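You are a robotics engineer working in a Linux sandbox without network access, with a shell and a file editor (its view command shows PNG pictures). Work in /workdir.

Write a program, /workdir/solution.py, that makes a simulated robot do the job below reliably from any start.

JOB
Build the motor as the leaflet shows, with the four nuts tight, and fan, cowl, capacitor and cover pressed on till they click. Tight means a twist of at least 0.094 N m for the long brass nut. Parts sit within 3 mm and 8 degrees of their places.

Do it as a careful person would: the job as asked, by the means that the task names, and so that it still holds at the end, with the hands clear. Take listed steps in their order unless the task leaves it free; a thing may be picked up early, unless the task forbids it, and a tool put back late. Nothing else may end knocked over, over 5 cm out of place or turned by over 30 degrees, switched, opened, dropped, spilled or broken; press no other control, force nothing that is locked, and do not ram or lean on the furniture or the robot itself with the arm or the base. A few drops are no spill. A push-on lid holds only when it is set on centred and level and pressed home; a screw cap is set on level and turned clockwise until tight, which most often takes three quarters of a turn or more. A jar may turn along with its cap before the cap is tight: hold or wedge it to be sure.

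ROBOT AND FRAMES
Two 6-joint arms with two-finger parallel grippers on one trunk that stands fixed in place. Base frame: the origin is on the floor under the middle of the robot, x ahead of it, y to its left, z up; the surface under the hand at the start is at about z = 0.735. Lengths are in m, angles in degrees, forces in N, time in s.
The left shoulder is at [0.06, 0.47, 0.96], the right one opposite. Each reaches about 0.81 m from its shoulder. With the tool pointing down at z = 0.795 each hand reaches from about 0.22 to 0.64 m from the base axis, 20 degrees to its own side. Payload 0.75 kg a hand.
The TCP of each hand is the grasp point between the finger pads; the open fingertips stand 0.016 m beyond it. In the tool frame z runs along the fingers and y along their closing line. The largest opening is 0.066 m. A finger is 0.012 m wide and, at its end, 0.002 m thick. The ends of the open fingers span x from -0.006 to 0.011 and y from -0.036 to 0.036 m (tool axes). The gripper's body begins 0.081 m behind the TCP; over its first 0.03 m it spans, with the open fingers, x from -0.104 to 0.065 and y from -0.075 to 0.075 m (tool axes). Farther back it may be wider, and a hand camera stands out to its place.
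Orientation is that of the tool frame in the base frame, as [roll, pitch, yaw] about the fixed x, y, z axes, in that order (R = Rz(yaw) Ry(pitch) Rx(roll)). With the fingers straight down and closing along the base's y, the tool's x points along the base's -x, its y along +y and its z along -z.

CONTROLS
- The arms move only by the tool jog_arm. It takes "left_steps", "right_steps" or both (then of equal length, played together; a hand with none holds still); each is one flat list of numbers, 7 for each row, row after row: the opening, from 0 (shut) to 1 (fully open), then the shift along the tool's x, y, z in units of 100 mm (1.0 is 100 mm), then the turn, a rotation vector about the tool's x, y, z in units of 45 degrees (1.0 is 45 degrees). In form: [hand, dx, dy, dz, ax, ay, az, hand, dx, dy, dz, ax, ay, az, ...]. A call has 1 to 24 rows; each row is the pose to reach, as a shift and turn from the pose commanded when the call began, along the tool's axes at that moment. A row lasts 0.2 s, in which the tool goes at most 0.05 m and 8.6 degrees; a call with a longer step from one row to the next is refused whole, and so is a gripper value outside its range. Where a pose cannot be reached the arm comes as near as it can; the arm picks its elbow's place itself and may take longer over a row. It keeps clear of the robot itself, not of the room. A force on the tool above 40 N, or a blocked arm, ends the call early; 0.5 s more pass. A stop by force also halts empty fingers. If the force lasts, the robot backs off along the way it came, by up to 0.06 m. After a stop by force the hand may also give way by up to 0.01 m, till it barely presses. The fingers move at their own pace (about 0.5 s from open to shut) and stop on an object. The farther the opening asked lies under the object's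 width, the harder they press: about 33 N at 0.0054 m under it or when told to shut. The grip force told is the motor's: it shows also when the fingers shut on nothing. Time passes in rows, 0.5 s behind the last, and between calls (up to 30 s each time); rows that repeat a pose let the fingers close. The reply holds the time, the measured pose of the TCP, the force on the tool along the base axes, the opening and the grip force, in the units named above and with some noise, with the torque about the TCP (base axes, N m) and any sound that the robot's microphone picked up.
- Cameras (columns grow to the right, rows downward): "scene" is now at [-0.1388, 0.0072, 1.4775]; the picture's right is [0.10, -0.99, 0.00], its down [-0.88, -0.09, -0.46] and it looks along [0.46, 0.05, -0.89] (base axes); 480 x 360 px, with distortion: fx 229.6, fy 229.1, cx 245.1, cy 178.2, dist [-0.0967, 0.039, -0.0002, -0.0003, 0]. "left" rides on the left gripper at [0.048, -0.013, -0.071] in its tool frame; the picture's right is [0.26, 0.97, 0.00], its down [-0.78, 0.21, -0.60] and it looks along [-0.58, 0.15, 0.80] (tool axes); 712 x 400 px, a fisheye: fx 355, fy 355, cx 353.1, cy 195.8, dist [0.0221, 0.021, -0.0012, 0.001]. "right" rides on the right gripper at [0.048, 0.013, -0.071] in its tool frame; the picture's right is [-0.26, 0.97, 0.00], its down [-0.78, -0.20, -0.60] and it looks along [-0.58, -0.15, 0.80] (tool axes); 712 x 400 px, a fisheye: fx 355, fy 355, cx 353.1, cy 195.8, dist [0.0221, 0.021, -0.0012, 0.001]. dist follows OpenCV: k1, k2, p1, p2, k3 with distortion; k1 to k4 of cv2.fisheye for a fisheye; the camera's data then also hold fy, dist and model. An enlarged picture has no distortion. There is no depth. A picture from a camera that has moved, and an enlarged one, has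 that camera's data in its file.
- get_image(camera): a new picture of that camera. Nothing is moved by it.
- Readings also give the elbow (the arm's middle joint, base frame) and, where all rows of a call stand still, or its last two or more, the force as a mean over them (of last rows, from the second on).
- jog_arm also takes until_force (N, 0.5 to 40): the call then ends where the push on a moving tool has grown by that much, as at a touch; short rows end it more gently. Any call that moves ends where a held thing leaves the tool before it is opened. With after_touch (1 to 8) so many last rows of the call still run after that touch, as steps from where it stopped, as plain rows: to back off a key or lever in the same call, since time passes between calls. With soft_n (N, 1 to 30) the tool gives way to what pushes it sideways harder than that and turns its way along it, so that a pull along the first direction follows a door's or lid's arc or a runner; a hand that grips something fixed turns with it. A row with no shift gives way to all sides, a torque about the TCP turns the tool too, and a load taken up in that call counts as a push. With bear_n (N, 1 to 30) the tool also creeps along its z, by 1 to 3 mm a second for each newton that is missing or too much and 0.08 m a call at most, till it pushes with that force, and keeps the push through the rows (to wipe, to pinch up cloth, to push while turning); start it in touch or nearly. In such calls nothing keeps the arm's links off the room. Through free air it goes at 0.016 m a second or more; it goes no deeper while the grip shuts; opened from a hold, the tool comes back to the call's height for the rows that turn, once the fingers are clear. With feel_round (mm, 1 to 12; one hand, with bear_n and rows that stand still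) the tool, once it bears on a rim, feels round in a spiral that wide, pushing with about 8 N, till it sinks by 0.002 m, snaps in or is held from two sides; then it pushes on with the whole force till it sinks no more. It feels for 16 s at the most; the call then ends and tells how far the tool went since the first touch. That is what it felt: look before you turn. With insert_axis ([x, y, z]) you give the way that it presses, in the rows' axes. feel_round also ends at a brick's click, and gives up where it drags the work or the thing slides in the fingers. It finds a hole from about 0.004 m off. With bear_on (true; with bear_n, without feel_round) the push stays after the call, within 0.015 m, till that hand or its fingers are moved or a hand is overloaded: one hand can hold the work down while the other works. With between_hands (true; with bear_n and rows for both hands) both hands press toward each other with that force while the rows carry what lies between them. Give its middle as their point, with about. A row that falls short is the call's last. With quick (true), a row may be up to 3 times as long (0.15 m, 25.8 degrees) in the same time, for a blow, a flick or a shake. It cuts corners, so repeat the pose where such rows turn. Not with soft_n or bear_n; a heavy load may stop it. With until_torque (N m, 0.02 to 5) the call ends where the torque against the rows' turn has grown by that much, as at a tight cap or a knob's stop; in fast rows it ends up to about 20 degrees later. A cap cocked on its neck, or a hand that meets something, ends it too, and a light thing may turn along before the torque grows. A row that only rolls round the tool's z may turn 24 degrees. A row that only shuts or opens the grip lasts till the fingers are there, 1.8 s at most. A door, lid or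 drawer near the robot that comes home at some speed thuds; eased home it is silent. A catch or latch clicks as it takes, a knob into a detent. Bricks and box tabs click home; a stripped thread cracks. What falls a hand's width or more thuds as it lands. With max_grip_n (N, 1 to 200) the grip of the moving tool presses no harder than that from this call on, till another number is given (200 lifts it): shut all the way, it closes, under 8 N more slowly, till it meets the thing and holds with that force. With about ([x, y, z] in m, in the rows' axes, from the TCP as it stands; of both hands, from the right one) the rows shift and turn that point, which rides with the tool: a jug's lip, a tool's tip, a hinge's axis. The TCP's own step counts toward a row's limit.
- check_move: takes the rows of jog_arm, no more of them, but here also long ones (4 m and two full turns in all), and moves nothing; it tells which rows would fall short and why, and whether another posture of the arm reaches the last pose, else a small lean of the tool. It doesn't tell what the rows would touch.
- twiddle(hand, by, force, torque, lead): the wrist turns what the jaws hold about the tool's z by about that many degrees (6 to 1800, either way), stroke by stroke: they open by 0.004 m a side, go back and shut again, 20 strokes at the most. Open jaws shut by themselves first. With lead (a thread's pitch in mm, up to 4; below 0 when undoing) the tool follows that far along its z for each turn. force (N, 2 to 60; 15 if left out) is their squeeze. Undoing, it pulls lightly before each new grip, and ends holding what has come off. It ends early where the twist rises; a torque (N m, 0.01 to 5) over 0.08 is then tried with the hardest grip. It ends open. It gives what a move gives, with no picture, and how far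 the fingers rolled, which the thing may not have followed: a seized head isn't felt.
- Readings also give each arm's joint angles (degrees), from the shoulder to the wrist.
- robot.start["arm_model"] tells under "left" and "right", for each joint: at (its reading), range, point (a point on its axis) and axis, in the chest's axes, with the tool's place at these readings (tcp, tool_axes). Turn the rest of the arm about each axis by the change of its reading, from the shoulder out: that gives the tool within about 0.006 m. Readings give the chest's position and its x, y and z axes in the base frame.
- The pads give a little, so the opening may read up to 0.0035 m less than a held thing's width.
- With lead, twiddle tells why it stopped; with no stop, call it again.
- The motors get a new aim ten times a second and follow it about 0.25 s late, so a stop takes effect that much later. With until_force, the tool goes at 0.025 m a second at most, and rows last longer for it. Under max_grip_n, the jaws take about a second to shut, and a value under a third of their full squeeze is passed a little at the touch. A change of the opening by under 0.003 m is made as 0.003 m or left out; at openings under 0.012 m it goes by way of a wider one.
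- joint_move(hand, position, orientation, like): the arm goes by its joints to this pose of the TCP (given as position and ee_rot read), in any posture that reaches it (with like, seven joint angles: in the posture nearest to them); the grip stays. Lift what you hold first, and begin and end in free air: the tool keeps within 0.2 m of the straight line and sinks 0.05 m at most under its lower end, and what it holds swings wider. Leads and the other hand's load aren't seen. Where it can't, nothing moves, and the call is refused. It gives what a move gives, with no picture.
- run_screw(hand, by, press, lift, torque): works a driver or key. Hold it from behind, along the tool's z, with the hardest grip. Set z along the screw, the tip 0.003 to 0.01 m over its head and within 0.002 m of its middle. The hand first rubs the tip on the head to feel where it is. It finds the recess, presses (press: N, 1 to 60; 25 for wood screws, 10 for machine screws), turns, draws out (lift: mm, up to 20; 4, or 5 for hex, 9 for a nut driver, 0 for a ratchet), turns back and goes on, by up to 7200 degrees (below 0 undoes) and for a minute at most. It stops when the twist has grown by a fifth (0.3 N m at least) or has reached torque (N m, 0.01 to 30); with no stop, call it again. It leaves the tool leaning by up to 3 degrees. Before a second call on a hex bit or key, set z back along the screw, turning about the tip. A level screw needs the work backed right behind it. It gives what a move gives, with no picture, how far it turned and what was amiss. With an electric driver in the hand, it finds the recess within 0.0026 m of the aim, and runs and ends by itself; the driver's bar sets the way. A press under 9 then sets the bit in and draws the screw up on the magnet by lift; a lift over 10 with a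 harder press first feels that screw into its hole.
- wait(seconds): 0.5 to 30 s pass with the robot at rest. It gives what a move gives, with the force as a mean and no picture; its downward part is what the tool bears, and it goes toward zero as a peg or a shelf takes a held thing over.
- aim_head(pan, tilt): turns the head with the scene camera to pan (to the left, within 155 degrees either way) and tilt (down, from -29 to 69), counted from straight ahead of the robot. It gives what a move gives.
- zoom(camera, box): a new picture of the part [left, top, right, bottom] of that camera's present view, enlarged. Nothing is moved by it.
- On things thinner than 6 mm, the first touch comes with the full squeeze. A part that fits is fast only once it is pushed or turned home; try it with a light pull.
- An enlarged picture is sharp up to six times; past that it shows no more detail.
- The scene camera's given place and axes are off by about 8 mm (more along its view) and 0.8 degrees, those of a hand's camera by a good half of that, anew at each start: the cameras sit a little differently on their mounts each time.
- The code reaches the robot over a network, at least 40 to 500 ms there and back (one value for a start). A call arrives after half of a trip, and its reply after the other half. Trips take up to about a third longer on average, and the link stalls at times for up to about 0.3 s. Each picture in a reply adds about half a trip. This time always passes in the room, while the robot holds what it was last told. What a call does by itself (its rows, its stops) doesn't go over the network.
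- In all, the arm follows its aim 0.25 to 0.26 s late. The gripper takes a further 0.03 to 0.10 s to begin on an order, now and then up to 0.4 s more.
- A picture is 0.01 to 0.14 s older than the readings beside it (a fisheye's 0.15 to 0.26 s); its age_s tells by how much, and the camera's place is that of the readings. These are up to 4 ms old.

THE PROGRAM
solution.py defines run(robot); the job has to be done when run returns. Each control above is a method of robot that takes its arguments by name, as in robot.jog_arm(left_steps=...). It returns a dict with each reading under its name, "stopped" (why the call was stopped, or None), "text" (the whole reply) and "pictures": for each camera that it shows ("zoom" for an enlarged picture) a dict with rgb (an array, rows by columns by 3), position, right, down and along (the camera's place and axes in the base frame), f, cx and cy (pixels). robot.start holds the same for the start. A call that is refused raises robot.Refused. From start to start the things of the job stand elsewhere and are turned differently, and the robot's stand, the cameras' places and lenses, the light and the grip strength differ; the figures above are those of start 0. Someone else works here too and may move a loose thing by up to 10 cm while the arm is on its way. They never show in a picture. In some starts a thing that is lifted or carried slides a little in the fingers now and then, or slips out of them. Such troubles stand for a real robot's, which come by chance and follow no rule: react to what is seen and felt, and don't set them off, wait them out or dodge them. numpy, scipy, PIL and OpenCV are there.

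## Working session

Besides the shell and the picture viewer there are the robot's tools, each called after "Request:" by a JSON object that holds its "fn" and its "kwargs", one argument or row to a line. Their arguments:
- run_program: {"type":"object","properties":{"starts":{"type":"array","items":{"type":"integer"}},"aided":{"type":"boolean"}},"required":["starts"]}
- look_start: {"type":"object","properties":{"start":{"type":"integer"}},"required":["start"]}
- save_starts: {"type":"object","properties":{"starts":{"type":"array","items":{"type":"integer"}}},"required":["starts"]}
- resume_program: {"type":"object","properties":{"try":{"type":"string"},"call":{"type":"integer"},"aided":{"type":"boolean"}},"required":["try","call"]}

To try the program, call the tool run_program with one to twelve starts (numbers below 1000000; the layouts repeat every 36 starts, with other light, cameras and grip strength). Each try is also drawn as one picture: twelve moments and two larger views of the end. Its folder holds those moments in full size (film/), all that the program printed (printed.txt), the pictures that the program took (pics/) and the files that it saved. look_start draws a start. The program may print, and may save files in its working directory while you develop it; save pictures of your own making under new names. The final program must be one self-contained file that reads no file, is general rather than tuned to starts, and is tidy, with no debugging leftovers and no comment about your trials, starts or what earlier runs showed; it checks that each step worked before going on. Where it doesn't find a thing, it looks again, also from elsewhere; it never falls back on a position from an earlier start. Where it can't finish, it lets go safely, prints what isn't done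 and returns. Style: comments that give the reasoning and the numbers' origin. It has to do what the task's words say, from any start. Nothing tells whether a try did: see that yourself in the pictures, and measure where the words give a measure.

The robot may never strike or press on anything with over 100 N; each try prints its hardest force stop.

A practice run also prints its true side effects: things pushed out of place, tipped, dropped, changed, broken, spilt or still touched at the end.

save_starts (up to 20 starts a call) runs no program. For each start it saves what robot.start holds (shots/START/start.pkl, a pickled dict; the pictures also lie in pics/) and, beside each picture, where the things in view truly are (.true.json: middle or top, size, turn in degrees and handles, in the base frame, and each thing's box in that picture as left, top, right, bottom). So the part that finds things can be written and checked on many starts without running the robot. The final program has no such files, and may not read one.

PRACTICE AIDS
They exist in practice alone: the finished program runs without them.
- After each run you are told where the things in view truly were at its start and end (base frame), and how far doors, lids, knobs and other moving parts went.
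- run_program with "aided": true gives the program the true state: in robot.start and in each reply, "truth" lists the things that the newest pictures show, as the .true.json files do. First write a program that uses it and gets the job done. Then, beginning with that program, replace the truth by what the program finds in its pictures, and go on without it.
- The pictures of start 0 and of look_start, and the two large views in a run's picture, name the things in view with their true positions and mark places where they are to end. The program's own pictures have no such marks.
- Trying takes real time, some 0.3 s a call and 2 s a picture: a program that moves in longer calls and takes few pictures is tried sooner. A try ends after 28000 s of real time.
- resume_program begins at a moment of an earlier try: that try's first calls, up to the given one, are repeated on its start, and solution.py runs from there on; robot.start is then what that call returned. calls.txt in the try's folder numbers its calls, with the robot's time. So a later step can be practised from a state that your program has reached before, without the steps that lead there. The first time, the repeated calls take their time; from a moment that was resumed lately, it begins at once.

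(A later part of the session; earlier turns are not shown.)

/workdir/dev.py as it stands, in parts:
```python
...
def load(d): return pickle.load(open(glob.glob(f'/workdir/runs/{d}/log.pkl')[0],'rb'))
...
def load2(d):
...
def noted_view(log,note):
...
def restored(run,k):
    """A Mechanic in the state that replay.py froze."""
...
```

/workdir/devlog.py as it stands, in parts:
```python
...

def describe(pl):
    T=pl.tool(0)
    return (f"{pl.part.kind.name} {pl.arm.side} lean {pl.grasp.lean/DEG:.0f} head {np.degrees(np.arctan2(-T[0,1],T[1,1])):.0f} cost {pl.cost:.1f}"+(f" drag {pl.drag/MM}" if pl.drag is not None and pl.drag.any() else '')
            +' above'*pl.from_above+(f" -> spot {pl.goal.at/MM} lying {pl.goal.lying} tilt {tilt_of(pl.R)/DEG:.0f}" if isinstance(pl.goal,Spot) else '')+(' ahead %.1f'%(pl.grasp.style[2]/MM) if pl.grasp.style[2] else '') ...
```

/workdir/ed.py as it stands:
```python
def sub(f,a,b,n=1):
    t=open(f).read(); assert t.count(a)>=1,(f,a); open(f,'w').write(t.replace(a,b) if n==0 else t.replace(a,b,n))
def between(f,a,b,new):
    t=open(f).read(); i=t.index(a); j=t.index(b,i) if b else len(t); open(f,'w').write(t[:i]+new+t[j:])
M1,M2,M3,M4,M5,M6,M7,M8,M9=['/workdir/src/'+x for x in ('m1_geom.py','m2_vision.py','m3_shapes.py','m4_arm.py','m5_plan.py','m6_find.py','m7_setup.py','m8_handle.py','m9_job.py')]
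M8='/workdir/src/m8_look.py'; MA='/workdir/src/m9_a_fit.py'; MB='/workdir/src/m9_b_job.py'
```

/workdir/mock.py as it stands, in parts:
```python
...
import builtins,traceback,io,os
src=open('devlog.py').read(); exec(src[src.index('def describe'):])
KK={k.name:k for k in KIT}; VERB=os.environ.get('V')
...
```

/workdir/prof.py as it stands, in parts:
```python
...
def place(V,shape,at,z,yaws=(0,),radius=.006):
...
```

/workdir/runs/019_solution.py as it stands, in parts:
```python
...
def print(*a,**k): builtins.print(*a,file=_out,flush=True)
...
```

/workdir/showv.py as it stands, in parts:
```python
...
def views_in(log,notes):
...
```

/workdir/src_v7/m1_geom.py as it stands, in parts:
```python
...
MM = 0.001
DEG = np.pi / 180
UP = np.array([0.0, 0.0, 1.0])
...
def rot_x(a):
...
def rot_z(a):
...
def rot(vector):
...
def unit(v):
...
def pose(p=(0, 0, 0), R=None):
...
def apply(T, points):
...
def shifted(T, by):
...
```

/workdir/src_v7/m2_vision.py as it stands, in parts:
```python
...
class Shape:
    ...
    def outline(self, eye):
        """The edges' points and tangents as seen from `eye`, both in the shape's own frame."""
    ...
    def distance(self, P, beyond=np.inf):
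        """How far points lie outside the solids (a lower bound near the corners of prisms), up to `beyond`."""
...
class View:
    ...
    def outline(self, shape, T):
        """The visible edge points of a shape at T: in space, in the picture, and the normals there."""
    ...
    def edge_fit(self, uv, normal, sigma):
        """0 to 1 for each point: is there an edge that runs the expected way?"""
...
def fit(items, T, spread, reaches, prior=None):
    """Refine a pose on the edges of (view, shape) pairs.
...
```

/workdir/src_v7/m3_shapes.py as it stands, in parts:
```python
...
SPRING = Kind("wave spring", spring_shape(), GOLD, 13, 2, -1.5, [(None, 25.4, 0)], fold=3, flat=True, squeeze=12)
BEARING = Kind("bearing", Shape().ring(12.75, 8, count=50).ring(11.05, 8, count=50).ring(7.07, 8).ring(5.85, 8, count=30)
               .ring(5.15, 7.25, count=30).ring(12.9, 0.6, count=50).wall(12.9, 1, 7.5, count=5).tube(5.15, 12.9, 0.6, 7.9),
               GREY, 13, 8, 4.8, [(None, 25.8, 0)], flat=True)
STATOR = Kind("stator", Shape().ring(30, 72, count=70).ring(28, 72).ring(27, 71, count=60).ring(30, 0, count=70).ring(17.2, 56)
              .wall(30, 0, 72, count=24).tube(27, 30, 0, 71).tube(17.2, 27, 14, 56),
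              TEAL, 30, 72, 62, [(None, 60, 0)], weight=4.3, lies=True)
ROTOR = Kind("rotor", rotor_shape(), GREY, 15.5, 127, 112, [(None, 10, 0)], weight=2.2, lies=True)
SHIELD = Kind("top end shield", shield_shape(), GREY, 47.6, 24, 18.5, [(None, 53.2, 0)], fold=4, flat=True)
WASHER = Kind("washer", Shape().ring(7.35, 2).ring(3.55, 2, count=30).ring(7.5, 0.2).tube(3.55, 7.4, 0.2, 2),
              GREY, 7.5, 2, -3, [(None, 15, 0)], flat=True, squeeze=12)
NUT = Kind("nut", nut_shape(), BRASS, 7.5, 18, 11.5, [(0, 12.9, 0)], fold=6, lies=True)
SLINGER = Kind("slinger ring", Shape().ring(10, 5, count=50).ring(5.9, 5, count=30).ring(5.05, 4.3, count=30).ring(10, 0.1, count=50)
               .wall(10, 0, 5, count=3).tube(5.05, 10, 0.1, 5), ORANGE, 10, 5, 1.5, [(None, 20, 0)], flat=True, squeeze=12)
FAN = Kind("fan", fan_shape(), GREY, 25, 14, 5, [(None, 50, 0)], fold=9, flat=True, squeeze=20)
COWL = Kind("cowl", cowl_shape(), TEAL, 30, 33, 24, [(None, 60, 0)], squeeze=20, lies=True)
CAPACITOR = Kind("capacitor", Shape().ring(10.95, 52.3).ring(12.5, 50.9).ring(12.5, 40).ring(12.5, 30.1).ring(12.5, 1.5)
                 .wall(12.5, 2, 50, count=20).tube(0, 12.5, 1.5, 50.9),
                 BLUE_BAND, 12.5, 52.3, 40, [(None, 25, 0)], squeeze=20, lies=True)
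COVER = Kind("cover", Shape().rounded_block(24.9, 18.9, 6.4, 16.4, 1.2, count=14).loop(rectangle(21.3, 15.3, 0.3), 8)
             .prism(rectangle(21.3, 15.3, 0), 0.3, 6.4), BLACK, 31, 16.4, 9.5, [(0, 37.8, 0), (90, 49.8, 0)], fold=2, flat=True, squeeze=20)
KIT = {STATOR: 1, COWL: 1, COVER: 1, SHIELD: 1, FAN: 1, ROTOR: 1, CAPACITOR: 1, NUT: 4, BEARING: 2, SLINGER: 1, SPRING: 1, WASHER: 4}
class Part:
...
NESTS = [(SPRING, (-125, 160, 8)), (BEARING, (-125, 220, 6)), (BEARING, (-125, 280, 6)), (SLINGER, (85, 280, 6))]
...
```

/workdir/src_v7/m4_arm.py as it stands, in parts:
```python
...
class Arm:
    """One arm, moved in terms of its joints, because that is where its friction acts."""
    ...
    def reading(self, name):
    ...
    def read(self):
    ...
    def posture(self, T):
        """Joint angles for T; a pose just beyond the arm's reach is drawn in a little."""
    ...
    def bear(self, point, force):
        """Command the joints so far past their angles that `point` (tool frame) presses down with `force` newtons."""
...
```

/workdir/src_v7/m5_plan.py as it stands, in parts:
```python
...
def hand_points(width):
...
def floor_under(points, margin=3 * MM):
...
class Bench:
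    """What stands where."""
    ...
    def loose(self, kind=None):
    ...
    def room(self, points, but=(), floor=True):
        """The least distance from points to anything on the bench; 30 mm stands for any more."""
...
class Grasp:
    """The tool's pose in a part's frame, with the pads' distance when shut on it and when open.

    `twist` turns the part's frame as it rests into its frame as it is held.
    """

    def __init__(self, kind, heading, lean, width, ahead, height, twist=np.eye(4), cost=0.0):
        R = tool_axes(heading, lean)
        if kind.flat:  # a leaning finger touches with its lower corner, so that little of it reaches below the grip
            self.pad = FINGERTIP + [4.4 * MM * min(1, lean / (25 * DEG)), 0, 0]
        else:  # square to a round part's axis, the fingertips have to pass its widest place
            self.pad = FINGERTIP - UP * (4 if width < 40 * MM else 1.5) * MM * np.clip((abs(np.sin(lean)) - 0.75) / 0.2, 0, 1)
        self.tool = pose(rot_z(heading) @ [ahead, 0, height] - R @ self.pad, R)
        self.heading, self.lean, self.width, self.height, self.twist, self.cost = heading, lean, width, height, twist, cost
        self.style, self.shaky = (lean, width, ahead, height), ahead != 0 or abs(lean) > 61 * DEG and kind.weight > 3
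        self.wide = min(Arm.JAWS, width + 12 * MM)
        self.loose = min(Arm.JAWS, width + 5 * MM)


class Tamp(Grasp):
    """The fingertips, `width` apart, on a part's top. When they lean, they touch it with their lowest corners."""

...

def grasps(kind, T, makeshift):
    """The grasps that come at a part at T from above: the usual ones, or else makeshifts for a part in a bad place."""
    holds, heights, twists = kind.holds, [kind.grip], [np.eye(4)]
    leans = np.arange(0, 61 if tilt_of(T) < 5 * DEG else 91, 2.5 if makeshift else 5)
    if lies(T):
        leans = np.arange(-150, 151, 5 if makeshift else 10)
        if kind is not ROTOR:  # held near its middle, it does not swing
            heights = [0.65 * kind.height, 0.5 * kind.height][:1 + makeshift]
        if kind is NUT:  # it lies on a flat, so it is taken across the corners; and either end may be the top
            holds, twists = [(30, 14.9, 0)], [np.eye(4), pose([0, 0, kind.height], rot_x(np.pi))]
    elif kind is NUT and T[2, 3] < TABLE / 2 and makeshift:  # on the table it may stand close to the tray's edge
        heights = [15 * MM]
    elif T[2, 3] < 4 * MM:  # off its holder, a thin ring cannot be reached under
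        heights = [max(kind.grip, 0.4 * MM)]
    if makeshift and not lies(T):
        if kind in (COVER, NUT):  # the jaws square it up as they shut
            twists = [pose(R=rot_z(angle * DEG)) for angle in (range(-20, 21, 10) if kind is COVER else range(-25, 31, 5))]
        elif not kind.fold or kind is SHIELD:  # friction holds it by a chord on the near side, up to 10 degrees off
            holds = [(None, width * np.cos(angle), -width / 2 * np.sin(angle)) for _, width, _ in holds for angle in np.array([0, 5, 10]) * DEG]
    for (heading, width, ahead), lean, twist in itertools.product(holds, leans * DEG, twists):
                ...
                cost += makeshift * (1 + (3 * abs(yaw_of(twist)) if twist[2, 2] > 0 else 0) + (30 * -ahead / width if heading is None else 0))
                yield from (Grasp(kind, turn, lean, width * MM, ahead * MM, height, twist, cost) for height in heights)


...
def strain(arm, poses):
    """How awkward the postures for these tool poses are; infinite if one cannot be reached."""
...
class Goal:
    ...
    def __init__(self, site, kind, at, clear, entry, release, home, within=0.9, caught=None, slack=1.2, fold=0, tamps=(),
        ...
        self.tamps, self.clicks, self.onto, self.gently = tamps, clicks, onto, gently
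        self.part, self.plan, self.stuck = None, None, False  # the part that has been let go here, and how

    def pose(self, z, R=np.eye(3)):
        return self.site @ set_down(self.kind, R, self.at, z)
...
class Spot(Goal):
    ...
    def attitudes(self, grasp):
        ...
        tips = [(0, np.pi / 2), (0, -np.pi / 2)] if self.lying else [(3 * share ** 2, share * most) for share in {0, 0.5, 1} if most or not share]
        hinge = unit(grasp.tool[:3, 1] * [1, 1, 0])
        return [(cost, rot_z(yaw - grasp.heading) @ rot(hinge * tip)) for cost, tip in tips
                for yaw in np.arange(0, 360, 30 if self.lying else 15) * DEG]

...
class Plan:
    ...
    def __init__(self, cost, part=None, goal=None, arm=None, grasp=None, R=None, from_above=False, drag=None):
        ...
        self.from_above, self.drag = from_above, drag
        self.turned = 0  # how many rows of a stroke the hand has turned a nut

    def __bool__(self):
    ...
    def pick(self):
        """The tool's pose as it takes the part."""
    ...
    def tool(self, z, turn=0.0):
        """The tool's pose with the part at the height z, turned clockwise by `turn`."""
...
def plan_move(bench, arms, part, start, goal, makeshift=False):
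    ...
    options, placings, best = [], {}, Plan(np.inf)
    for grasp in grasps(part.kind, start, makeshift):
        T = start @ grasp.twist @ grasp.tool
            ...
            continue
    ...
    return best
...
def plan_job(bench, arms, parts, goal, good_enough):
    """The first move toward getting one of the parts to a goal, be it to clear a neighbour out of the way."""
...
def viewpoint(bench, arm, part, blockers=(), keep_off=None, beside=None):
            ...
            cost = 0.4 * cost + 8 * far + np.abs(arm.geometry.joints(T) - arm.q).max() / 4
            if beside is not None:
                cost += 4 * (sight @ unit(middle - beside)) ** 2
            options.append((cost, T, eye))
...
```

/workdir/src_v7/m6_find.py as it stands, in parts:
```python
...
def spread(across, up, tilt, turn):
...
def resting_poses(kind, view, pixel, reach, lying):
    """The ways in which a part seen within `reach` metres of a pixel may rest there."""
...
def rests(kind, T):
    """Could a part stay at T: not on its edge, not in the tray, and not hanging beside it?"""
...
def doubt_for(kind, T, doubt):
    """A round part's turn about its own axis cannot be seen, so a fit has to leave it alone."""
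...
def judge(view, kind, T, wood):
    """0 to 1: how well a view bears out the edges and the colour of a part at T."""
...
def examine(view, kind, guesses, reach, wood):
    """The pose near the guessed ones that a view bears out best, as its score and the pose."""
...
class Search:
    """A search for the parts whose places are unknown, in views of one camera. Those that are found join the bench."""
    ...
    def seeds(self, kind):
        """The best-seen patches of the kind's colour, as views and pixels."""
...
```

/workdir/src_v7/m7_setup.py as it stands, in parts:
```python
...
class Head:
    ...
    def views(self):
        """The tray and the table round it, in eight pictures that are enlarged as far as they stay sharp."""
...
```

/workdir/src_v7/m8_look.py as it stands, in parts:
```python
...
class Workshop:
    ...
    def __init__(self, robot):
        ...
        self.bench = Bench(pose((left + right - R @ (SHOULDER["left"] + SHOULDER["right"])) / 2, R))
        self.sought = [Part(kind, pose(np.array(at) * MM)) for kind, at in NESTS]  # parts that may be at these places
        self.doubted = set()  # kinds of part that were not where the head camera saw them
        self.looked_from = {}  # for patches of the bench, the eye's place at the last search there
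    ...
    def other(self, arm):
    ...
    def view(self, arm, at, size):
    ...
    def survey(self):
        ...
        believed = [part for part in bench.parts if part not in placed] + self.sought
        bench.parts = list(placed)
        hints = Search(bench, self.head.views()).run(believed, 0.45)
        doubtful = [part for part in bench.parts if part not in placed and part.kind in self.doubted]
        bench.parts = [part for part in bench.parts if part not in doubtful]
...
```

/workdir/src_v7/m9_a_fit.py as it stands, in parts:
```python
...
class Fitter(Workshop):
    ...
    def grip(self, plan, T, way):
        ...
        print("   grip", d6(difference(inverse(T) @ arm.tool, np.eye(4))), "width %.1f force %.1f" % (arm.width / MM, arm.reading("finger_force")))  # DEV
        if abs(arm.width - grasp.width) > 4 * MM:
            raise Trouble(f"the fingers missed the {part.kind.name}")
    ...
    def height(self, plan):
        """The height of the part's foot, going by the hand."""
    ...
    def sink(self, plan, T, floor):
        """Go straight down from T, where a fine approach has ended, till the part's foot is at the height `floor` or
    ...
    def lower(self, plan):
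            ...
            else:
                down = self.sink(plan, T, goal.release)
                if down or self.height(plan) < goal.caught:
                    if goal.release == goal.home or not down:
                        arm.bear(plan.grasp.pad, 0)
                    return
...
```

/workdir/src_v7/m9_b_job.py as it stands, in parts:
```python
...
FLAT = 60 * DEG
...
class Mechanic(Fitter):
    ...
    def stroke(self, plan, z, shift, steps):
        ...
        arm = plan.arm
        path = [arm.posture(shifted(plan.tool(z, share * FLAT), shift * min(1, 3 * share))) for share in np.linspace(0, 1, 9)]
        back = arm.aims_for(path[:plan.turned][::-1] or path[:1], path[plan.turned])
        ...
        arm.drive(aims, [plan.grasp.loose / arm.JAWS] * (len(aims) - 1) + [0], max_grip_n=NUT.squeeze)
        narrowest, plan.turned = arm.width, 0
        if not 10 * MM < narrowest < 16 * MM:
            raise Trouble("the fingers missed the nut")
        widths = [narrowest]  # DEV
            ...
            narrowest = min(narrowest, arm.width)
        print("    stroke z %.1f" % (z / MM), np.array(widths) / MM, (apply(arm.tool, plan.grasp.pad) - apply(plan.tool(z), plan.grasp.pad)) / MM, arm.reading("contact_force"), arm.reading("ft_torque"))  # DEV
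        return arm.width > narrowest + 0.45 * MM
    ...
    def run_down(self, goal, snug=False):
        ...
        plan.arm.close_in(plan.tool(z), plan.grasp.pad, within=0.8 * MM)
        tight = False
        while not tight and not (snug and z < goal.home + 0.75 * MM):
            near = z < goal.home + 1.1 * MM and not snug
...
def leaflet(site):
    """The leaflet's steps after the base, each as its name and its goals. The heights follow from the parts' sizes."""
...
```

```bash
cd /workdir && cat > tmp/t12.py <<'E'
# features of true and false finds in close search views
from dev import *
import showv,os
KN={k.name:k for k in KIT}
def kind_of(name):
    for key,k in (('wave',SPRING),('bearing',BEARING),('stator',STATOR),('rotor',ROTOR),('shield',SHIELD),('washer',WASHER),('slinger',SLINGER),('nut',NUT),('cowl',COWL),('fan',FAN),('capac',CAPACITOR),('cover',COVER)):
        if key in name: return k
def feats(view,kind,T,wood):
    P,uv,normal=view.outline(kind.shape,T)
    e=view.edge_fit(uv,normal,1.0); a=np.arctan2(normal[:,1],normal[:,0])
    a0=np.angle(np.exp(2j*a).sum())/2; b=np.round((a-a0)/(np.pi/4)).astype(int)%4
    bins=[e[b==k].mean() if (b==k).sum()>=4 else np.nan for k in range(4)]
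    ag=fit([(view,kind.shape)],T,doubt_for(kind,T,spread(1,0.3,0.4,2)),np.array([1,0.7,0.5,0.4])*MM)[1]
    j=judge(view,kind,T,wood)
    return dict(edge=e.mean(),bins=bins,agree=ag,judge=j,n=len(P))
import dev
rows=[]
for run in RUNS:
    log,notes=load2(run); V=showv.views_in(log,notes)
    M=np.array([t for t in log[0][2]['truth'] if 'wave' in t['name']][0]['centre'])+[0.125,-0.16,-0.009]
    cand=[i for i,(n,c,T,ag) in V.items() if ag is None and np.hypot(*T[:2,3])>0.05]
    for i in cand[::max(1,len(cand)//PER)]:
        n,c,T,ag=V[i]; v=noted_view(log,n); truth=[(kind_of(t['name']),np.array(t['centre'])-M) for t in log[i][2].get('truth',[])]
        b=Bench(pose(-M)); S=Search(b,[v],close=True)
        # plain edge score, colour left out
        for kind in KINDSET:
            for seed in S.seeds(kind)[:4]:
                J=dev.judge
                for lying in {False,kind.lies}:
                    dev.judge=lambda view,kind,T,wood: (view.edge_fit(*view.outline(kind.shape,T)[1:],1.0).mean() if J(view,kind,T,wood)>0 or rests(kind,T) and len(view.outline(kind.shape,T)[0])>60 else 0)
                    s,X=examine(v,kind,resting_poses(kind,v,seed[1],max(9*MM,0.6*kind.size),lying),max(9*MM,0.6*kind.size),S.wood)
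                    dev.judge=J
                    if s>0.2:
                        mid=apply(X,kind.middle); d=min([np.linalg.norm(mid-c) for k,c in truth if k is kind],default=1)
                        near=min([(np.linalg.norm(mid-c),k.name if k else '') for k,c in truth],default=(1,''))
                        rows.append(dict(run=run,i=i,kind=kind.name,d=d,near=near,T=X,lying=lying,**feats(v,kind,X,S.wood)))
    pickle.dump(rows,open(OUT,'wb')); print(run,len(rows),flush=True)
E
ps aux | grep replay | grep -v grep | cut -c1-200 | tail -2
(echo "RUNS=['020_start26','020_start29','020_start28','019_start17','019_start9','020_start27','019_start43','020_start20','020_start21'];PER=10;OUT='tmp/f1.pkl'"; sed 's/^rows=\[\]/rows=[];KINDSET=[ROTOR,SHIELD,FAN,BEARING,WASHER,COVER]/' tmp/t12.py) > tmp/t12a.py; nohup python3 - < tmp/t12a.py > tmp/t12a.txt 2>&1 &
sleep 5; cat tmp/t12a.txt
```

```text
(no output)
```

```bash
cd /workdir && cat > tmp/e1.py <<'E'
from ed import *
# skewed pinch for a lying nut
sub(M5,'''    `twist` turns the part's frame as it rests into its frame as it is held.
    """

    def __init__(self, kind, heading, lean, width, ahead, height, twist=np.eye(4), cost=0.0):''','''    `twist` turns the part's frame as it rests into its frame as it is held. With `skew`, the hand is turned about the
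    vertical from square to a lying part, which it then pinches corner to corner.
    """

    def __init__(self, kind, heading, lean, width, ahead, height, twist=np.eye(4), cost=0.0, skew=0.0):''')
sub(M5,'''        self.tool = pose(rot_z(heading) @ [ahead, 0, height] - R @ self.pad, R)
        self.heading, self.lean, self.width, self.height, self.twist, self.cost = heading, lean, width, height, twist, cost
        self.style, self.shaky = (lean, width, ahead, height), ahead != 0 or abs(lean) > 61 * DEG and kind.weight > 3
        self.wide = min(Arm.JAWS, width + 12 * MM)
        self.loose = min(Arm.JAWS, width + 5 * MM)
''','''        self.tool = pose(rot_z(heading) @ [ahead, 0, height] - R @ self.pad, R)
        if skew:
            self.tool = pose(kind.middle, rot(rot_z(heading) @ [skew, 0, 0])) @ shifted(self.tool, -kind.middle)
        self.heading, self.lean, self.height, self.twist, self.cost = heading, lean, height, twist, cost
        self.style, self.shaky = (lean, width, ahead, height, skew), ahead != 0 or abs(lean) > 61 * DEG and kind.weight > 3
        self.least, self.width = width, width * np.cos(skew) + kind.height * abs(np.sin(skew))
        self.wide = min(Arm.JAWS, self.width + 12 * MM)
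        self.loose = min(Arm.JAWS, self.width + 5 * MM)
''')
sub(M5,'''def grasps(kind, T, makeshift):
    """The grasps that come at a part at T from above: the usual ones, or else makeshifts for a part in a bad place."""
    holds, heights, twists = kind.holds, [kind.grip], [np.eye(4)]''','''def grasps(kind, T, makeshift, stays_lying):
    """The grasps that come at a part at T from above: the usual ones, or else makeshifts for a part in a bad place."""
    holds, heights, twists, skews = kind.holds, [kind.grip], [np.eye(4)], [0]''')
sub(M5,'''            holds, twists = [(30, 14.9, 0)], [np.eye(4), pose([0, 0, kind.height], rot_x(np.pi))]
''','''            holds, twists = [(30, 14.9, 0)], [np.eye(4), pose([0, 0, kind.height], rot_x(np.pi))]
            if makeshift and stays_lying:  # close to the tray's edge, the jaws have to shut along that
                leans, skews = np.arange(50, 131, 10), np.arange(-75, 91, 15) * DEG
''')
sub(M5,'''                yield from (Grasp(kind, turn, lean, width * MM, ahead * MM, height, twist, cost) for height in heights)''',
'''                for height, skew in itertools.product(heights, skews):
                    yield Grasp(kind, turn, lean, width * MM, ahead * MM, height, twist, cost + abs(np.sin(2 * skew)), skew)''')
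sub(M5,'''grasps(part.kind, start, makeshift):''','''grasps(part.kind, start, makeshift, goal.lying):''')
sub(M5,'''        self.part, self.plan, self.stuck = None, None, False  # the part that has been let go here, and how
''','''        self.part, self.plan, self.stuck = None, None, False  # the part that has been let go here, and how
        self.lying = False
''')
sub(M5,'''        hinge = unit(grasp.tool[:3, 1] * [1, 1, 0])
''','''        hinge = rot_z(grasp.heading) @ [0, 1, 0]
''')
sub(MA,'''if abs(arm.width - grasp.width) > 4 * MM:''','''if not grasp.least - 4 * MM < arm.width < grasp.width + 4 * MM:''')
# stroke height
sub(M5,'''        self.turned = 0  # how many rows of a stroke the hand has turned a nut
''','''        self.turned, self.trim = 0, 0.0  # at a nut: how many rows of a stroke are done, and the height added to the command
''')
sub(MB,'''        path = [arm.posture(shifted(plan.tool(z, share * FLAT), shift * min(1, 3 * share))) for share in np.linspace(0, 1, 9)]''',
'''        path = [arm.posture(shifted(plan.tool(z, share * FLAT), plan.trim * UP + shift * min(1, 3 * share)))
                for share in np.linspace(0, 1, 9)]''')
sub(MB,'''        narrowest, plan.turned = arm.width, 0
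''','''        narrowest, plan.turned = arm.width, 0
        plan.trim = np.clip(plan.trim - 0.6 * (self.height(plan) - z), -7 * MM, 7 * MM)  # an arm sags more or less than reckoned
''')
sub(MB,'''        tight = False
        while''','''        tight, plan.trim = False, plan.arm.offset[2]
        while''')
sub(MB,'''print("    stroke z %.1f" % (z / MM),''','''print("    stroke z %.1f" % (z / MM), ''')
sub(MB,'''arm.reading("contact_force"), arm.reading("ft_torque"))  # DEV''','''arm.reading("contact_force"), "trim %.1f" % (plan.trim / MM))  # DEV''')
# capacitor's bead
sub(MA,'''                down = self.sink(plan, T, goal.release)
''','''                down = self.sink(plan, T, goal.release)
                if goal.clicks and not down and goal.caught < self.height(plan) < goal.entry - 4 * MM:
                    arm.bear(plan.grasp.pad, 9)  # a push fit that is well inside only rubs
''')
# area views from above
sub(M5,'''            if beside is not None:
''','''            if not part.kind.height:  # a patch of the bench shows best from above
                cost += (steep / (35 * DEG)) ** 2
            if beside is not None:
''')
# holders stay candidates
sub(M8,'''        self.sought = [Part(kind, pose(np.array(at) * MM)) for kind, at in NESTS]  # parts that may be at these places
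''','''        self.sought = []  # missing parts, where they were last seen
''')
sub(M8,'''        bench.parts = list(placed)
        hints = Search(bench, self.head.views()).run(believed, 0.45)
''','''        nested = [Part(kind, pose(np.array(at) * MM)) for kind, at in NESTS]
        nested = [part for part in nested if all(np.linalg.norm(part.middle - other.middle) > 8 * MM for other in believed)]
        bench.parts = list(placed)
        hints = Search(bench, self.head.views()).run(believed + nested, 0.45)
''')
E
python3 - < tmp/e1.py && cat > tmp/t13.py <<'E'
from dev import *
src=open('devlog.py').read(); exec(src[src.index('def describe'):])
for run,k in (('020_start20',4),('020_start21',4),('020_start23',4)):
    m,S,log,notes=restored(run,k)
    goal=leaflet(m.bench.base)[7][1][3]
    print(run,[(p.middle/MM).round() for p in m.bench.loose(NUT)])
    t=time.process_time(); pl=plan_job(m.bench,m.arms,m.bench.loose(NUT),goal,8); print(describe(pl) if pl else None,np.degrees(pl.grasp.style[4]) if pl else '',pl.pick[:3,2] if pl else '','%.1f s'%(time.process_time()-t))
E
python3 - < tmp/t13.py; cat tmp/t12a.txt
```

```text
020_start20 [array([-189., -128.,   -6.])]
nut right lean 110 head -60 cost 10.9 -> spot [ -20. -340.] lying True tilt 90 59.99999999999999 [-0.34  0.05 -0.94] 8.3 s
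020_start21 [array([-186., -155.,   -7.])]
nut right lean 100 head -15 cost 9.2 -> spot [-120. -360.] lying True tilt 90 -45.0 [-0.17  0.01 -0.99] 7.5 s
020_start23 [array([-186.,  -11.,   -6.])]
None   3.7 s
020_start26 71
```

```bash
cd /workdir && cat > tmp/t11.py <<'E'
from dev import *
from collections import Counter
m,S,log,notes=restored('020_start23',4)
for nut in m.bench.loose(NUT):
    print(nut.middle/MM,'axis',nut.pose[:3,2],'stand',S['stand'][:3,3]/MM,[(p.kind.name,(p.middle/MM).round()) for p in m.bench.loose() if np.linalg.norm(p.middle-nut.middle)<0.13],[a.geometry.shoulder/MM for a in m.arms])
    R=[]
    for g in grasps(NUT,nut.pose,True,True):
        T=nut.pose@g.twist@g.tool
        hand=hand_points(g.wide); at=apply(T,hand)
        fl=(at[:,2]-floor_under(at)).min()
        if fl<-3*MM: continue
        own=NUT.shape.distance(apply(g.tool,hand)).min(); room=m.bench.room(at,[nut],floor=False)
        R.append((room,f"{round(g.lean/DEG)} skew {g.style[4]/DEG:.0f} h {g.height/MM:.1f} floor {fl/MM:.1f} own {own/MM:.1f} room {room/MM:.1f} strain {[round(float(strain(a,[T])),1) for a in m.arms]} z {T[:3,2]} x {T[:3,0]}"))
    for r in sorted(R,reverse=True)[:40]: print(r[1])
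    print(len(R))
E
python3 - < tmp/t11.py | cut -c1-200
```

```text
[-185.81  -10.9    -6.14] axis [0.97 0.24 0.01] stand [-445.39   -0.11 -747.81] [('nut', array([-186.,  -11.,   -6.]))] [array([-386.57,  471.03,  211.32]), array([-384.21, -470.95,  213.05])]
110 skew 15 h 11.7 floor -0.7 own 4.9 room 13.9 strain [0.7, 0.7] z [-0.34  0.   -0.94] x [ 0.94 -0.02 -0.34]
90 skew 15 h 9.0 floor -2.7 own 5.9 room 3.9 strain [0.2, 0.2] z [ 0.01 -0.   -1.  ] x [-1.    0.02 -0.01]
100 skew 15 h 11.7 floor 0.7 own 4.8 room 1.6 strain [0.6, 0.6] z [-0.17 -0.   -0.99] x [ 0.99 -0.02 -0.17]
90 skew 15 h 9.0 floor 1.7 own 5.9 room -11.1 strain [0.5, 0.5] z [ 0.01 -0.   -1.  ] x [ 1.   -0.02  0.01]
90 skew 15 h 11.7 floor 1.7 own 5.3 room -11.2 strain [0.5, 0.5] z [ 0.01 -0.   -1.  ] x [ 1.   -0.02  0.01]
100 skew 15 h 9.0 floor 0.6 own 5.4 room -12.7 strain [0.3, 0.3] z [ 0.18 -0.01 -0.98] x [-0.98  0.02 -0.18]
80 skew 15 h 11.7 floor 0.6 own 4.9 room -31.4 strain [0.4, 0.4] z [ 0.18 -0.01 -0.98] x [ 0.98 -0.02  0.18]
130 skew 15 h 9.0 floor 1.1 own 5.5 room -37.6 strain [1.1, 1.2] z [ 0.65 -0.02 -0.76] x [-0.76  0.01 -0.65]
130 skew 15 h 11.7 floor -2.2 own 5.9 room -37.6 strain [1.1, 1.2] z [ 0.65 -0.02 -0.76] x [-0.76  0.01 -0.65]
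130 skew 0 h 9.0 floor -2.0 own 5.5 room -37.7 strain [1.0, 1.4] z [ 0.63  0.15 -0.76] x [-0.74 -0.19 -0.65]
50 skew 15 h 9.0 floor 1.3 own 5.4 room -37.7 strain [0.7, 0.8] z [ 0.65 -0.02 -0.76] x [ 0.76 -0.01  0.65]
50 skew 15 h 11.7 floor 1.2 own 5.5 room -37.7 strain [0.7, 0.8] z [ 0.65 -0.02 -0.76] x [ 0.76 -0.01  0.65]
50 skew 30 h 11.7 floor -2.0 own 4.7 room -38.2 strain [1.0, 0.6] z [ 0.62 -0.18 -0.76] x [ 0.73 -0.21  0.65]
60 skew 15 h 11.7 floor 0.4 own 5.3 room -38.3 strain [0.6, 0.6] z [ 0.51 -0.01 -0.86] x [ 0.86 -0.02  0.51]
60 skew 15 h 9.0 floor 0.4 own 5.4 room -38.3 strain [0.6, 0.6] z [ 0.51 -0.01 -0.86] x [ 0.86 -0.02  0.51]
50 skew 0 h 9.0 floor -1.9 own 5.6 room -38.4 strain [0.6, 1.1] z [ 0.63  0.15 -0.76] x [0.74 0.19 0.65]
50 skew 0 h 11.7 floor 1.2 own 5.6 room -38.4 strain [0.6, 1.1] z [ 0.63  0.15 -0.76] x [0.74 0.19 0.65]
120 skew 15 h 9.0 floor 0.3 own 5.5 room -38.5 strain [0.8, 0.8] z [ 0.51 -0.01 -0.86] x [-0.86  0.02 -0.51]
70 skew 15 h 11.7 floor -0.1 own 5.4 room -39.0 strain [0.5, 0.5] z [ 0.35 -0.01 -0.94] x [ 0.94 -0.02  0.35]
19
```

```bash
cd /workdir && cat > tmp/e2.py <<'E'
from ed import *
sub(M5,"np.clip((abs(np.sin(lean)) - 0.75) / 0.2, 0, 1)","max(0, 4 * abs(np.sin(lean)) - 3)")
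sub(M5,'''                leans, skews = np.arange(50, 131, 10), np.arange(-75, 91, 15) * DEG
''','''                leans, heights, skews = np.arange(50, 131, 10), np.linspace(0.25, 0.75, 5) * kind.height, np.arange(-75, 91, 15) * DEG
''')
sub(M5,'''cost + abs(np.sin(2 * skew)), skew)''','''cost + abs(np.sin(2 * skew)), skew)''')
E
python3 - < tmp/e2.py; python3 - < tmp/t13.py; cat tmp/t12a.txt; cat tmp/rpa.txt tmp/rpb.txt | grep "^020_start2[89]" | cut -c1-100
```

```text
020_start20 [array([-189., -128.,   -6.])]
nut right lean 80 head -0 cost 8.0 -> spot [ -20. -340.] lying True tilt 90 59.99999999999999 [-0.17  0.03 -0.99] 11.6 s
020_start21 [array([-186., -155.,   -7.])]
nut right lean 90 head -15 cost 8.2 -> spot [-120. -360.] lying True tilt 90 -45.0 [ 0.   -0.01 -1.  ] 10.2 s
020_start23 [array([-186.,  -11.,   -6.])]
nut left lean 80 head -105 cost 7.9 -> spot [-120.    0.] lying True tilt 90 14.999999999999998 [-0.17 -0.   -0.99] 22.7 s
020_start26 71
020_start29 0 156 the stator has slipped out of the fingers
020_start29 1 441 the washer has shifted in the fingers
020_start29 2 507 the washer is not where it was
020_start29 3 544 no washer is to be seen
020_start29 4 584 no washer is to be seen
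020_start29 5 625 no washer is to be seen
020_start29 6 665 no washer is to be seen
```

```bash
cd /workdir && ls shots | tr '\n' ' '; python3 - <<'E'
import json,glob,numpy as np
for s in range(36):
    fs=glob.glob(f'shots/{s}/pics/*.true.json')
    T={}
    for f in fs:
        d=json.load(open(f)); d=d if isinstance(d,list) else d.get('things',d)
        for t in d: T[(t['name'],tuple(t['centre']))]=t
    if not T: continue
    sp=[t for t in T.values() if 'wave' in t['name']]
    if not sp: print(s,'no spring'); continue
    M=np.array(sp[0]['centre'])+[0.125,-0.16,-0.009]
    o=[]
    for t in T.values():
        c=np.round((np.array(t['centre'])-M)*1000).astype(int)
        if any(k in t['name'] for k in('nut','stator','rotor','shield','fan','cover','capac')) and (t['tilt']>4 or c[0]<-165 or c[0]>150 or s>31): o.append(f"{t['name'].split()[-1][:5]}({c[0]},{c[1]},{c[2]}) t{t['tilt']}")
    print(s,'M %.3f %.2f'%(M[0],M[1]),' '.join(o))
E
```

```text
0 1 10 11 12 13 14 15 16 17 18 19 2 3 4 5 6 7 8 9 0 M 0.392 0.05 shiel(-168,49,12) t0 fan(152,-257,7) t0
1 M 0.492 0.05 
2 M 0.492 0.05 shiel(166,-21,8) t24 nut(-200,-173,-5) t90
3 M 0.442 0.10 stato(151,-83,36) t0 nut(-183,-260,-3) t0
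4 M 0.542 0.00 
5 M 0.542 -0.05 nut(-191,-227,-6) t90
6 M 0.492 0.00 stato(173,12,32) t19 nut(-198,-64,-6) t90
7 M 0.542 -0.05 nut(-172,-55,9) t0
8 M 0.442 0.00 shiel(167,213,8) t26 nut(-183,-336,-3) t0
9 M 0.542 -0.05 
10 M 0.492 0.05 nut(-172,15,9) t0 nut(-172,-265,9) t0
11 M 0.442 0.05 nut(-200,-376,-5) t90
12 M 0.492 -0.05 fan(159,-184,6) t28
13 M 0.492 -0.05 nut(-185,-148,-3) t0 nut(163,-100,-3) t0
14 M 0.442 0.00 
15 M 0.442 -0.10 nut(-167,-380,9) t0 nut(164,-126,-3) t0
16 M 0.492 -0.05 stato(-166,85,36) t0
17 M 0.442 0.05 stato(152,302,36) t0 shiel(174,8,5) t22
18 M 0.442 0.00 stato(174,-85,32) t19
19 M 0.442 -0.10 
```

Request:
{"fn": "save_starts", "kwargs": {
  "starts": [32,33,34,35]
}}

```text
shots/32: start.pkl, pics/000_scene.true.json, pics/000_right.true.json, pics/000_left.true.json
shots/33: start.pkl, pics/000_scene.true.json, pics/000_right.true.json, pics/000_left.true.json
shots/34: start.pkl, pics/000_scene.true.json, pics/000_right.true.json, pics/000_left.true.json
shots/35: start.pkl, pics/000_scene.true.json, pics/000_right.true.json, pics/000_left.true.json
```

```bash
cd /workdir && cat mock.py; cat tmp/t12a.txt
```

```text
"""python3 mock.py LAYOUT...: the whole job against an ideal kinematic robot with perfect sight (checks flow and planning only)"""
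from dev import *
import builtins,traceback,io,os
src=open('devlog.py').read(); exec(src[src.index('def describe'):])
KK={k.name:k for k in KIT}; VERB=os.environ.get('V')
log0=load2('017_start0')[0]; START=log0[0][2]
class Mock:
    class Refused(Exception): pass
    def __init__(s,M,L):
        s.M=M; s.t=0; s.calls=0; s.pics=0; s.cmd={k:rest_joints(k) for k in SHOULDER}; s.q=dict(s.cmd); s.w={k:.066 for k in SHOULDER}; s.block=0; s.fz=0; s.heard=None; s.arms={}; s.rise=0
        s.start=s.reply(); s.start['pictures']={k:{**p,'rgb':np.zeros((400,712,3),np.uint8)} for k,p in START['pictures'].items()}; s.minapart=(1,0)
    def note(s,*a,**k): pass
    def reply(s):
        r={'stopped':None,'text':'','time_s':s.t}
        for k in SHOULDER:
            T=forward(k,s.q[k]); r.update({k+'_position':T[:3,3].tolist(),k+'_ee_rot':Rotation.from_matrix(T[:3,:3]).as_euler('xyz',degrees=True).tolist(),k+'_gripper_width':s.w[k],k+'_contact_force':[0,0,s.fz],k+'_ft_torque':[0,0,0],k+'_finger_force':0,k+'_joint angles':[0]*7})
        if s.heard: r['heard']=s.heard; s.heard=None
        s.calls+=1; s.t+=.3; return r
    def settle(s,k):
        a=s.arms.get(k); c=s.cmd[k]+(a.sag(s.q[k]) if a else 0); c=s.cmd[k]+(a.sag(c) if a else 0); s.q[k]=np.clip(s.q[k],c-Arm.PLAY,c+Arm.PLAY)
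    def joint_move(s,hand,position,orientation,like): s.cmd[hand]=joints_for(hand,pose(position,Rotation.from_euler('xyz',orientation,degrees=True).as_matrix())); s.settle(hand); s.t+=2; return s.reply()
    def wait(s,seconds): s.t+=seconds; return s.reply()
    def jog_arm(s,**k):
        side='left' if 'left_steps' in k else 'right'; rows=np.reshape(k[side+'_steps'],(-1,7)); T0=forward(side,s.cmd[side]); assert len(rows)<=24; last=np.zeros(7)
        for r in rows:
            assert np.linalg.norm(r[1:4]-last[1:4])<=.5 and np.linalg.norm(rot_vector(rot(r[4:]*45*DEG)@rot(last[4:]*45*DEG).T))<8.6*DEG; last=r
            s.cmd[side]=joints_for(side,T0@nudged(np.eye(4),np.r_[r[1:4]*.1,r[4:]*45*DEG])); s.settle(side); w=max(r[0]*.066,s.block if r[0]==0 else 0); s.t+=.2+(.6 if abs(w-s.w[side])>.002 else 0); s.w[side]=w
            if len(s.arms)==2: s.minapart=min(s.minapart,(apart(*[arm_balls(a,s.q[a.side]) for a in s.arms.values()]),s.t))
        if s.rise and 'max_grip_n' not in k and rows[-1][0]==0: s.w[side]+=.001
        s.t+=.5; return s.reply()
def job(n):
    seed,n=divmod(n,100); rng=np.random.default_rng(seed*100+n); M,L=pickle.load(open(f'tmp/lay{n}.pkl','rb')); R=Mock(M,L); G=vars(sys.modules['dev']); G['describe']=describe; out=[]
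    G['print']=(builtins.print if VERB else lambda *a,**k: out.append(' '.join(map(str,a))))
    class H:
        def __init__(s,link): s.stand=pose(-M)
        def views(s): R.t+=3; return []
    def cal(arm,stand):
        arm.geometry=Geometry(arm.side,stand); R.arms[arm.side]=arm; R.t+=30
        if seed: arm.geometry._set(np.r_[rng.normal(0,1.8*DEG,6),np.zeros(12)])
        arm.eye=arm.given_eye=inverse(tr(arm.side,START))@arm.lens.given
    class S:
        def __init__(s,b,views): s.b=b
        def run(s,believed,enough):
            s.b.parts+= believed if len(believed)+len(s.b.parts)>8 else [Part(KK[k],T) for k,T in L]; return []
    class V:
        def __init__(s,arm): s.tool=arm.tool; s.camera=arm.tool@arm.eye; s.blockers=[]; R.pics+=1; R.t+=.5
        def outline(s,*a): return [[0]*99]
    G.update(Head=H,calibrate=cal,Search=S,fit=lambda items,T,*a,**k:(T,.9),seek=lambda v,sh,g,*a,**k:(g[0],.9)); Arm.look=lambda s,*a: V(s)
    class Mech(MechanicReal):
        nz={}
        def grip(s,plan,T,way): R.block=plan.grasp.width-.7*MM; super().grip(plan,T,way)
        def let_go(s,plan): R.block=0; R.rise=0; super().let_go(plan)
        def stroke(s,plan,z,sinks,steps):
            g=plan.goal; R.block=12.2*MM; s.nz[g]=max(s.nz.get(g,127.7*MM)-LEAD,g.home); R.rise=s.nz[g]<=g.home; return super().stroke(plan,z,sinks,steps)
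        def measure(s,part,views,doubt,guesses):
            if not part.fitted: return part.pose,.9
            g=[g for _,gs in s.steps for g in gs if g.part is part][0]
            z=s.nz.get(g,127.7*MM) if g.kind is NUT else g.home+(2.4*MM+g.slack*(g.kind is not SPRING) if (g.clicks or seed>1) and not getattr(g,'tamped',0) else 0)
            return g.pose(z,guesses[0][:3,:3]),.9
        def watch(s,arm,part,poses):
            super().watch(arm,part,poses)
            if len(s.eyes)<2: G['print']('no watcher',part.kind.name,arm.side)
        def tamp(s,g,w,f): g.tamped=1; R.click=g.clicks; super().tamp(g,w,f); R.click=0
    def bear(s,point,force):
        R.fz=force; R.heard='snap' if force>17 and getattr(R,'click',0) else None; s.drive([s.aim]*4)
    Arm.bear=bear; G['Mechanic']=Mech
    def leaf(site): Mech.steps=leafletReal(site); return list(Mech.steps)
    G['leaflet']=leaf; t0=time.time()
    try: run(R)
    except Exception: out.append(traceback.format_exc())
    builtins.print('==',seed,n,M[:2],'sim %.0f s, calls %d, pics %d, cpu %.0f, arms apart %.0f at %.0f'%(R.t,R.calls,R.pics,time.time()-t0,R.minapart[0]/MM,R.minapart[1]))
    last=''
    for l in out:
        w=l.split(); key=' '.join(w[2:]) if w[0] in('plan','touch') else ''
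        if w[0] in('plan','touch','carry'):
            if (float(w[w.index('cost')+1])>8 or 'spot' in l) and key!=last: builtins.print(l)
            last=key
        elif not l.startswith(' ') and w[0] not in('nut',) and 'missing []' not in l: builtins.print(l[:1500])
MechanicReal,leafletReal=Mechanic,leaflet
for n in map(int,sys.argv[1:]): job(n)
020_start26 71
020_start29 127
020_start28 154
```

```bash
cd /workdir && python3 - <<'E'
import json,glob,numpy as np
for s in range(32,36):
    fs=glob.glob(f'shots/{s}/pics/*.true.json')
    T={}
    for f in fs:
        d=json.load(open(f)); d=d if isinstance(d,list) else d.get('things',d)
        for t in d: T[(t['name'],tuple(t['centre']))]=t
    sp=[t for t in T.values() if 'wave' in t['name']]
    M=np.array(sp[0]['centre'])+[0.125,-0.16,-0.009]
    o=[]
    for t in T.values():
        c=np.round((np.array(t['centre'])-M)*1000).astype(int)
        if any(k in t['name'] for k in('nut','stator','rotor','shield','fan','cover','capac')): o.append(f"{t['name'].split()[-1][:5]}({c[0]},{c[1]},{c[2]})"+(f" t{t['tilt']} y{t['yaw']}" if t['tilt'] else ''))
    print(s,'M %.3f %.2f'%(M[0],M[1]),' '.join(o))
E
python3 - <<'E'
import pickle,numpy as np
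np.set_printoptions(precision=2,suppress=True,linewidth=200)
R=pickle.load(open('/workdir/tmp/f1.pkl','rb'))
for k in sorted(set(r['kind'] for r in R)):
    print('==',k)
    for lab,rows in (('TRUE',[r for r in R if r['kind']==k and r['d']<0.007]),('FALSE',[r for r in R if r['kind']==k and r['d']>=0.007])):
        rows=sorted(rows,key=lambda r:r['judge']*(1 if lab=='TRUE' else -1))
        for r in rows[:7]: print(lab,r['run'][-7:],r['i'],'judge %.2f edge %.2f agree %.2f'%(r['judge'],r['edge'],r['agree']),np.array(r['bins']),'n',r['n'],'lying'*r['lying'],'d %.0f'%(r['d']*1000),r['near'][1] if r['near'][0]<0.04 else '')
        print(lab,len(rows),'max edge %.2f agree %.2f'%(max([r['edge'] for r in rows],default=0),max([r['agree'] for r in rows],default=0)))
E
```

```text
32 M 0.442 -0.05 stato(-26,223,36) rotor(43,269,63) shiel(104,149,12) nut(-129,123,9) nut(-88,119,9) nut(67,-226,9) fan(-151,-85,7) cowl(163,-255,14) t22 y-177.0
33 M 0.442 0.00 stato(-154,25,36) rotor(-137,367,63) shiel(-42,189,12) nut(-142,91,9) nut(-161,-36,9) nut(-52,-378,9) nut(153,-352,9) fan(11,-259,7)
34 M 0.492 -0.05 stato(112,125,36) rotor(-124,378,63) shiel(138,-32,12) nut(-116,-108,9) nut(-92,-327,9) nut(-37,-123,9) nut(-80,-135,9) fan(-136,-43,7)
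35 M 0.492 -0.05 stato(110,-39,36) rotor(-7,334,63) shiel(52,166,12) nut(36,-202,9) nut(-72,128,9) nut(-63,-186,9) nut(-156,-352,9) fan(-154,74,7)
== bearing
TRUE start26 248 judge 0.85 edge 0.85 agree 0.75 [0.86 0.88 0.83 0.84] n 223  d 6 bearing
TRUE start26 76 judge 0.94 edge 0.94 agree 0.91 [0.94 0.95 0.94 0.92] n 227  d 5 bearing
TRUE 2 max edge 0.94 agree 0.91
FALSE start28 66 judge 0.40 edge 0.40 agree 0.38 [0.43 0.27 0.42 0.47] n 213  d 215 slinger ring
FALSE start26 89 judge 0.33 edge 0.33 agree 0.37 [0.54 0.33 0.16 0.18] n 222  d 484 fan
FALSE start29 572 judge 0.27 edge 0.27 agree 0.37 [0.28 0.2  0.29 0.3 ] n 223  d 199 fan
FALSE start29 572 judge 0.27 edge 0.27 agree 0.26 [0.29 0.23 0.3  0.22] n 222  d 210 
FALSE start29 572 judge 0.25 edge 0.25 agree 0.20 [0.39 0.13 0.06 0.18] n 220  d 352 
FALSE start26 295 judge 0.25 edge 0.25 agree 0.18 [0.3  0.26 0.19 0.23] n 223  d 307 
FALSE start26 338 judge 0.22 edge 0.22 agree 0.16 [0.23 0.2  0.21 0.25] n 223  d 360 
FALSE 19 max edge 0.40 agree 0.41
== cover
TRUE 0 max edge 0.00 agree 0.00
FALSE start26 338 judge 0.83 edge 0.83 agree 0.95 [0.98  nan  nan 0.56] n 44  d 1000 
FALSE start28 988 judge 0.76 edge 0.76 agree 0.74 [0.91  nan 0.55  nan] n 70  d 1000 
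FALSE start28 1017 judge 0.75 edge 0.75 agree 0.77 [0.91  nan 0.51  nan] n 70  d 1000 
FALSE start28 1033 judge 0.75 edge 0.75 agree 0.84 [0.83  nan 0.63 0.65] n 70  d 1000 
FALSE start29 572 judge 0.74 edge 0.75 agree 0.76 [ nan 0.89  nan 0.64] n 77  d 1000 
FALSE start26 348 judge 0.74 edge 0.74 agree 0.53 [0.66  nan  nan 0.84] n 51  d 1000 
FALSE start26 295 judge 0.71 edge 0.71 agree 0.77 [nan 0.6 nan 0.8] n 64  d 1000 
FALSE 19 max edge 0.83 agree 0.95
== fan
TRUE start29 572 judge 0.57 edge 0.57 agree 0.62 [0.52 0.61 0.57 0.62] n 208  d 1 fan
TRUE start26 89 judge 0.58 edge 0.58 agree 0.63 [0.65 0.57 0.4  0.69] n 123  d 1 fan
TRUE start26 348 judge 0.61 edge 0.61 agree 0.71 [0.58 0.6  0.63 0.64] n 207  d 0 fan
TRUE start29 66 judge 0.74 edge 0.74 agree 0.65 [0.7  0.75 0.73 0.78] n 215  d 0 fan
TRUE 4 max edge 0.74 agree 0.71
FALSE start29 572 judge 0.26 edge 0.26 agree 0.28 [0.4  0.12 0.14 0.1 ] n 199  d 289 
FALSE start26 295 judge 0.20 edge 0.20 agree 0.31 [0.28 0.15 0.09 0.23] n 198  d 288 top end shield
FALSE start29 572 judge 0.17 edge 0.20 agree 0.27 [0.18 0.1  0.33 0.17] n 198  d 155 
FALSE start26 76 judge 0.00 edge 0.58 agree 0.23 [0.65  nan 0.    nan] n 166  d 380 
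FALSE start26 248 judge 0.00 edge 0.25 agree 0.16 [0.31 0.12 0.   0.03] n 190  d 532 
FALSE start26 248 judge 0.00 edge 0.48 agree 0.35 [0.54  nan 0.    nan] n 151  d 312 
FALSE start26 260 judge 0.00 edge 0.48 agree 0.36 [0.54  nan 0.   0.04] n 180  d 293 
FALSE 18 max edge 0.73 agree 0.68
== rotor
TRUE start26 66 judge 0.25 edge 0.70 agree 0.85 [0.67 0.77 0.8  0.61] n 209  d 0 rotor
TRUE start28 66 judge 0.68 edge 0.68 agree 0.92 [0.64 0.75 0.78 0.65] n 212  d 0 rotor
TRUE start28 68 judge 0.78 edge 0.78 agree 0.96 [0.74 0.85 0.78 0.87] n 103  d 1 rotor
TRUE 3 max edge 0.78 agree 0.96
FALSE start26 338 judge 0.61 edge 0.61 agree 0.57 [0.36 0.98  nan 0.31] n 81 lying d 579 
FALSE start26 89 judge 0.46 edge 0.46 agree 0.49 [ nan 0.97  nan 0.01] n 74 lying d 761 
FALSE start29 1440 judge 0.40 edge 0.40 agree 0.52 [0.64 0.32 0.   0.14] n 182 lying d 255 
FALSE start26 348 judge 0.34 edge 0.34 agree 0.27 [0.28 0.28 0.49  nan] n 88 lying d 570 
FALSE start26 295 judge 0.33 edge 0.33 agree 0.52 [0.32 0.39 0.24 0.43] n 97 lying d 468 top end shield
FALSE start26 338 judge 0.29 edge 0.29 agree 0.26 [0.31  nan 0.27  nan] n 89 lying d 651 
FALSE start29 1397 judge 0.27 edge 0.27 agree 0.34 [0.31  nan 0.25  nan] n 152 lying d 305 
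FALSE 44 max edge 0.61 agree 0.57
== top end shield
TRUE start28 68 judge 0.44 edge 0.44 agree 0.64 [0.59 0.31 0.12 0.34] n 279  d 3 top end shield
TRUE 1 max edge 0.44 agree 0.64
FALSE start29 572 judge 0.23 edge 0.23 agree 0.21 [0.24 0.17 0.21 0.27] n 293  d 339 
FALSE start26 89 judge 0.00 edge 0.32 agree 0.29 [0.34 0.02 0.    nan] n 263  d 307 
FALSE start26 248 judge 0.00 edge 0.22 agree 0.31 [0.24 0.26 0.21 0.17] n 297  d 33 top end shield
FALSE start26 260 judge 0.00 edge 0.24 agree 0.22 [0.29 0.11 0.   0.01] n 282  d 83 
FALSE start29 532 judge 0.00 edge 0.25 agree 0.40 [0.27 0.09 0.   0.07] n 233  d 249 
FALSE start29 532 judge 0.00 edge 0.41 agree 0.27 [0.44 0.1  0.   0.02] n 261  d 248 
FALSE start29 607 judge 0.00 edge 0.46 agree 0.64 [0.51 0.13 0.   0.04] n 277  d 283 
FALSE 10 max edge 0.53 agree 0.66
== washer
TRUE 0 max edge 0.00 agree 0.00
FALSE start26 248 judge 0.86 edge 0.86 agree 0.81 [0.94 0.85 0.88 0.73] n 43  d 422 bearing
FALSE start29 572 judge 0.29 edge 0.29 agree 0.43 [0.4  0.07 0.12 0.49] n 93  d 172 fan
FALSE start28 68 judge 0.21 edge 0.21 agree 0.24 [0.4  0.03 0.01 0.15] n 66  d 487 
FALSE start29 1440 judge 0.21 edge 0.32 agree 0.52 [0.36 0.07 0.21 0.54] n 59  d 199 fan
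FALSE start26 66 judge 0.00 edge 0.23 agree 0.41 [0.31 0.22 0.18 0.2 ] n 92  d 566 
FALSE start26 76 judge 0.00 edge 0.21 agree 0.31 [0.21 0.   0.09 0.49] n 94  d 268 
FALSE start26 76 judge 0.00 edge 0.29 agree 0.36 [0.22 0.38 0.36 0.24] n 98  d 338 
FALSE 34 max edge 0.86 agree 0.81
```

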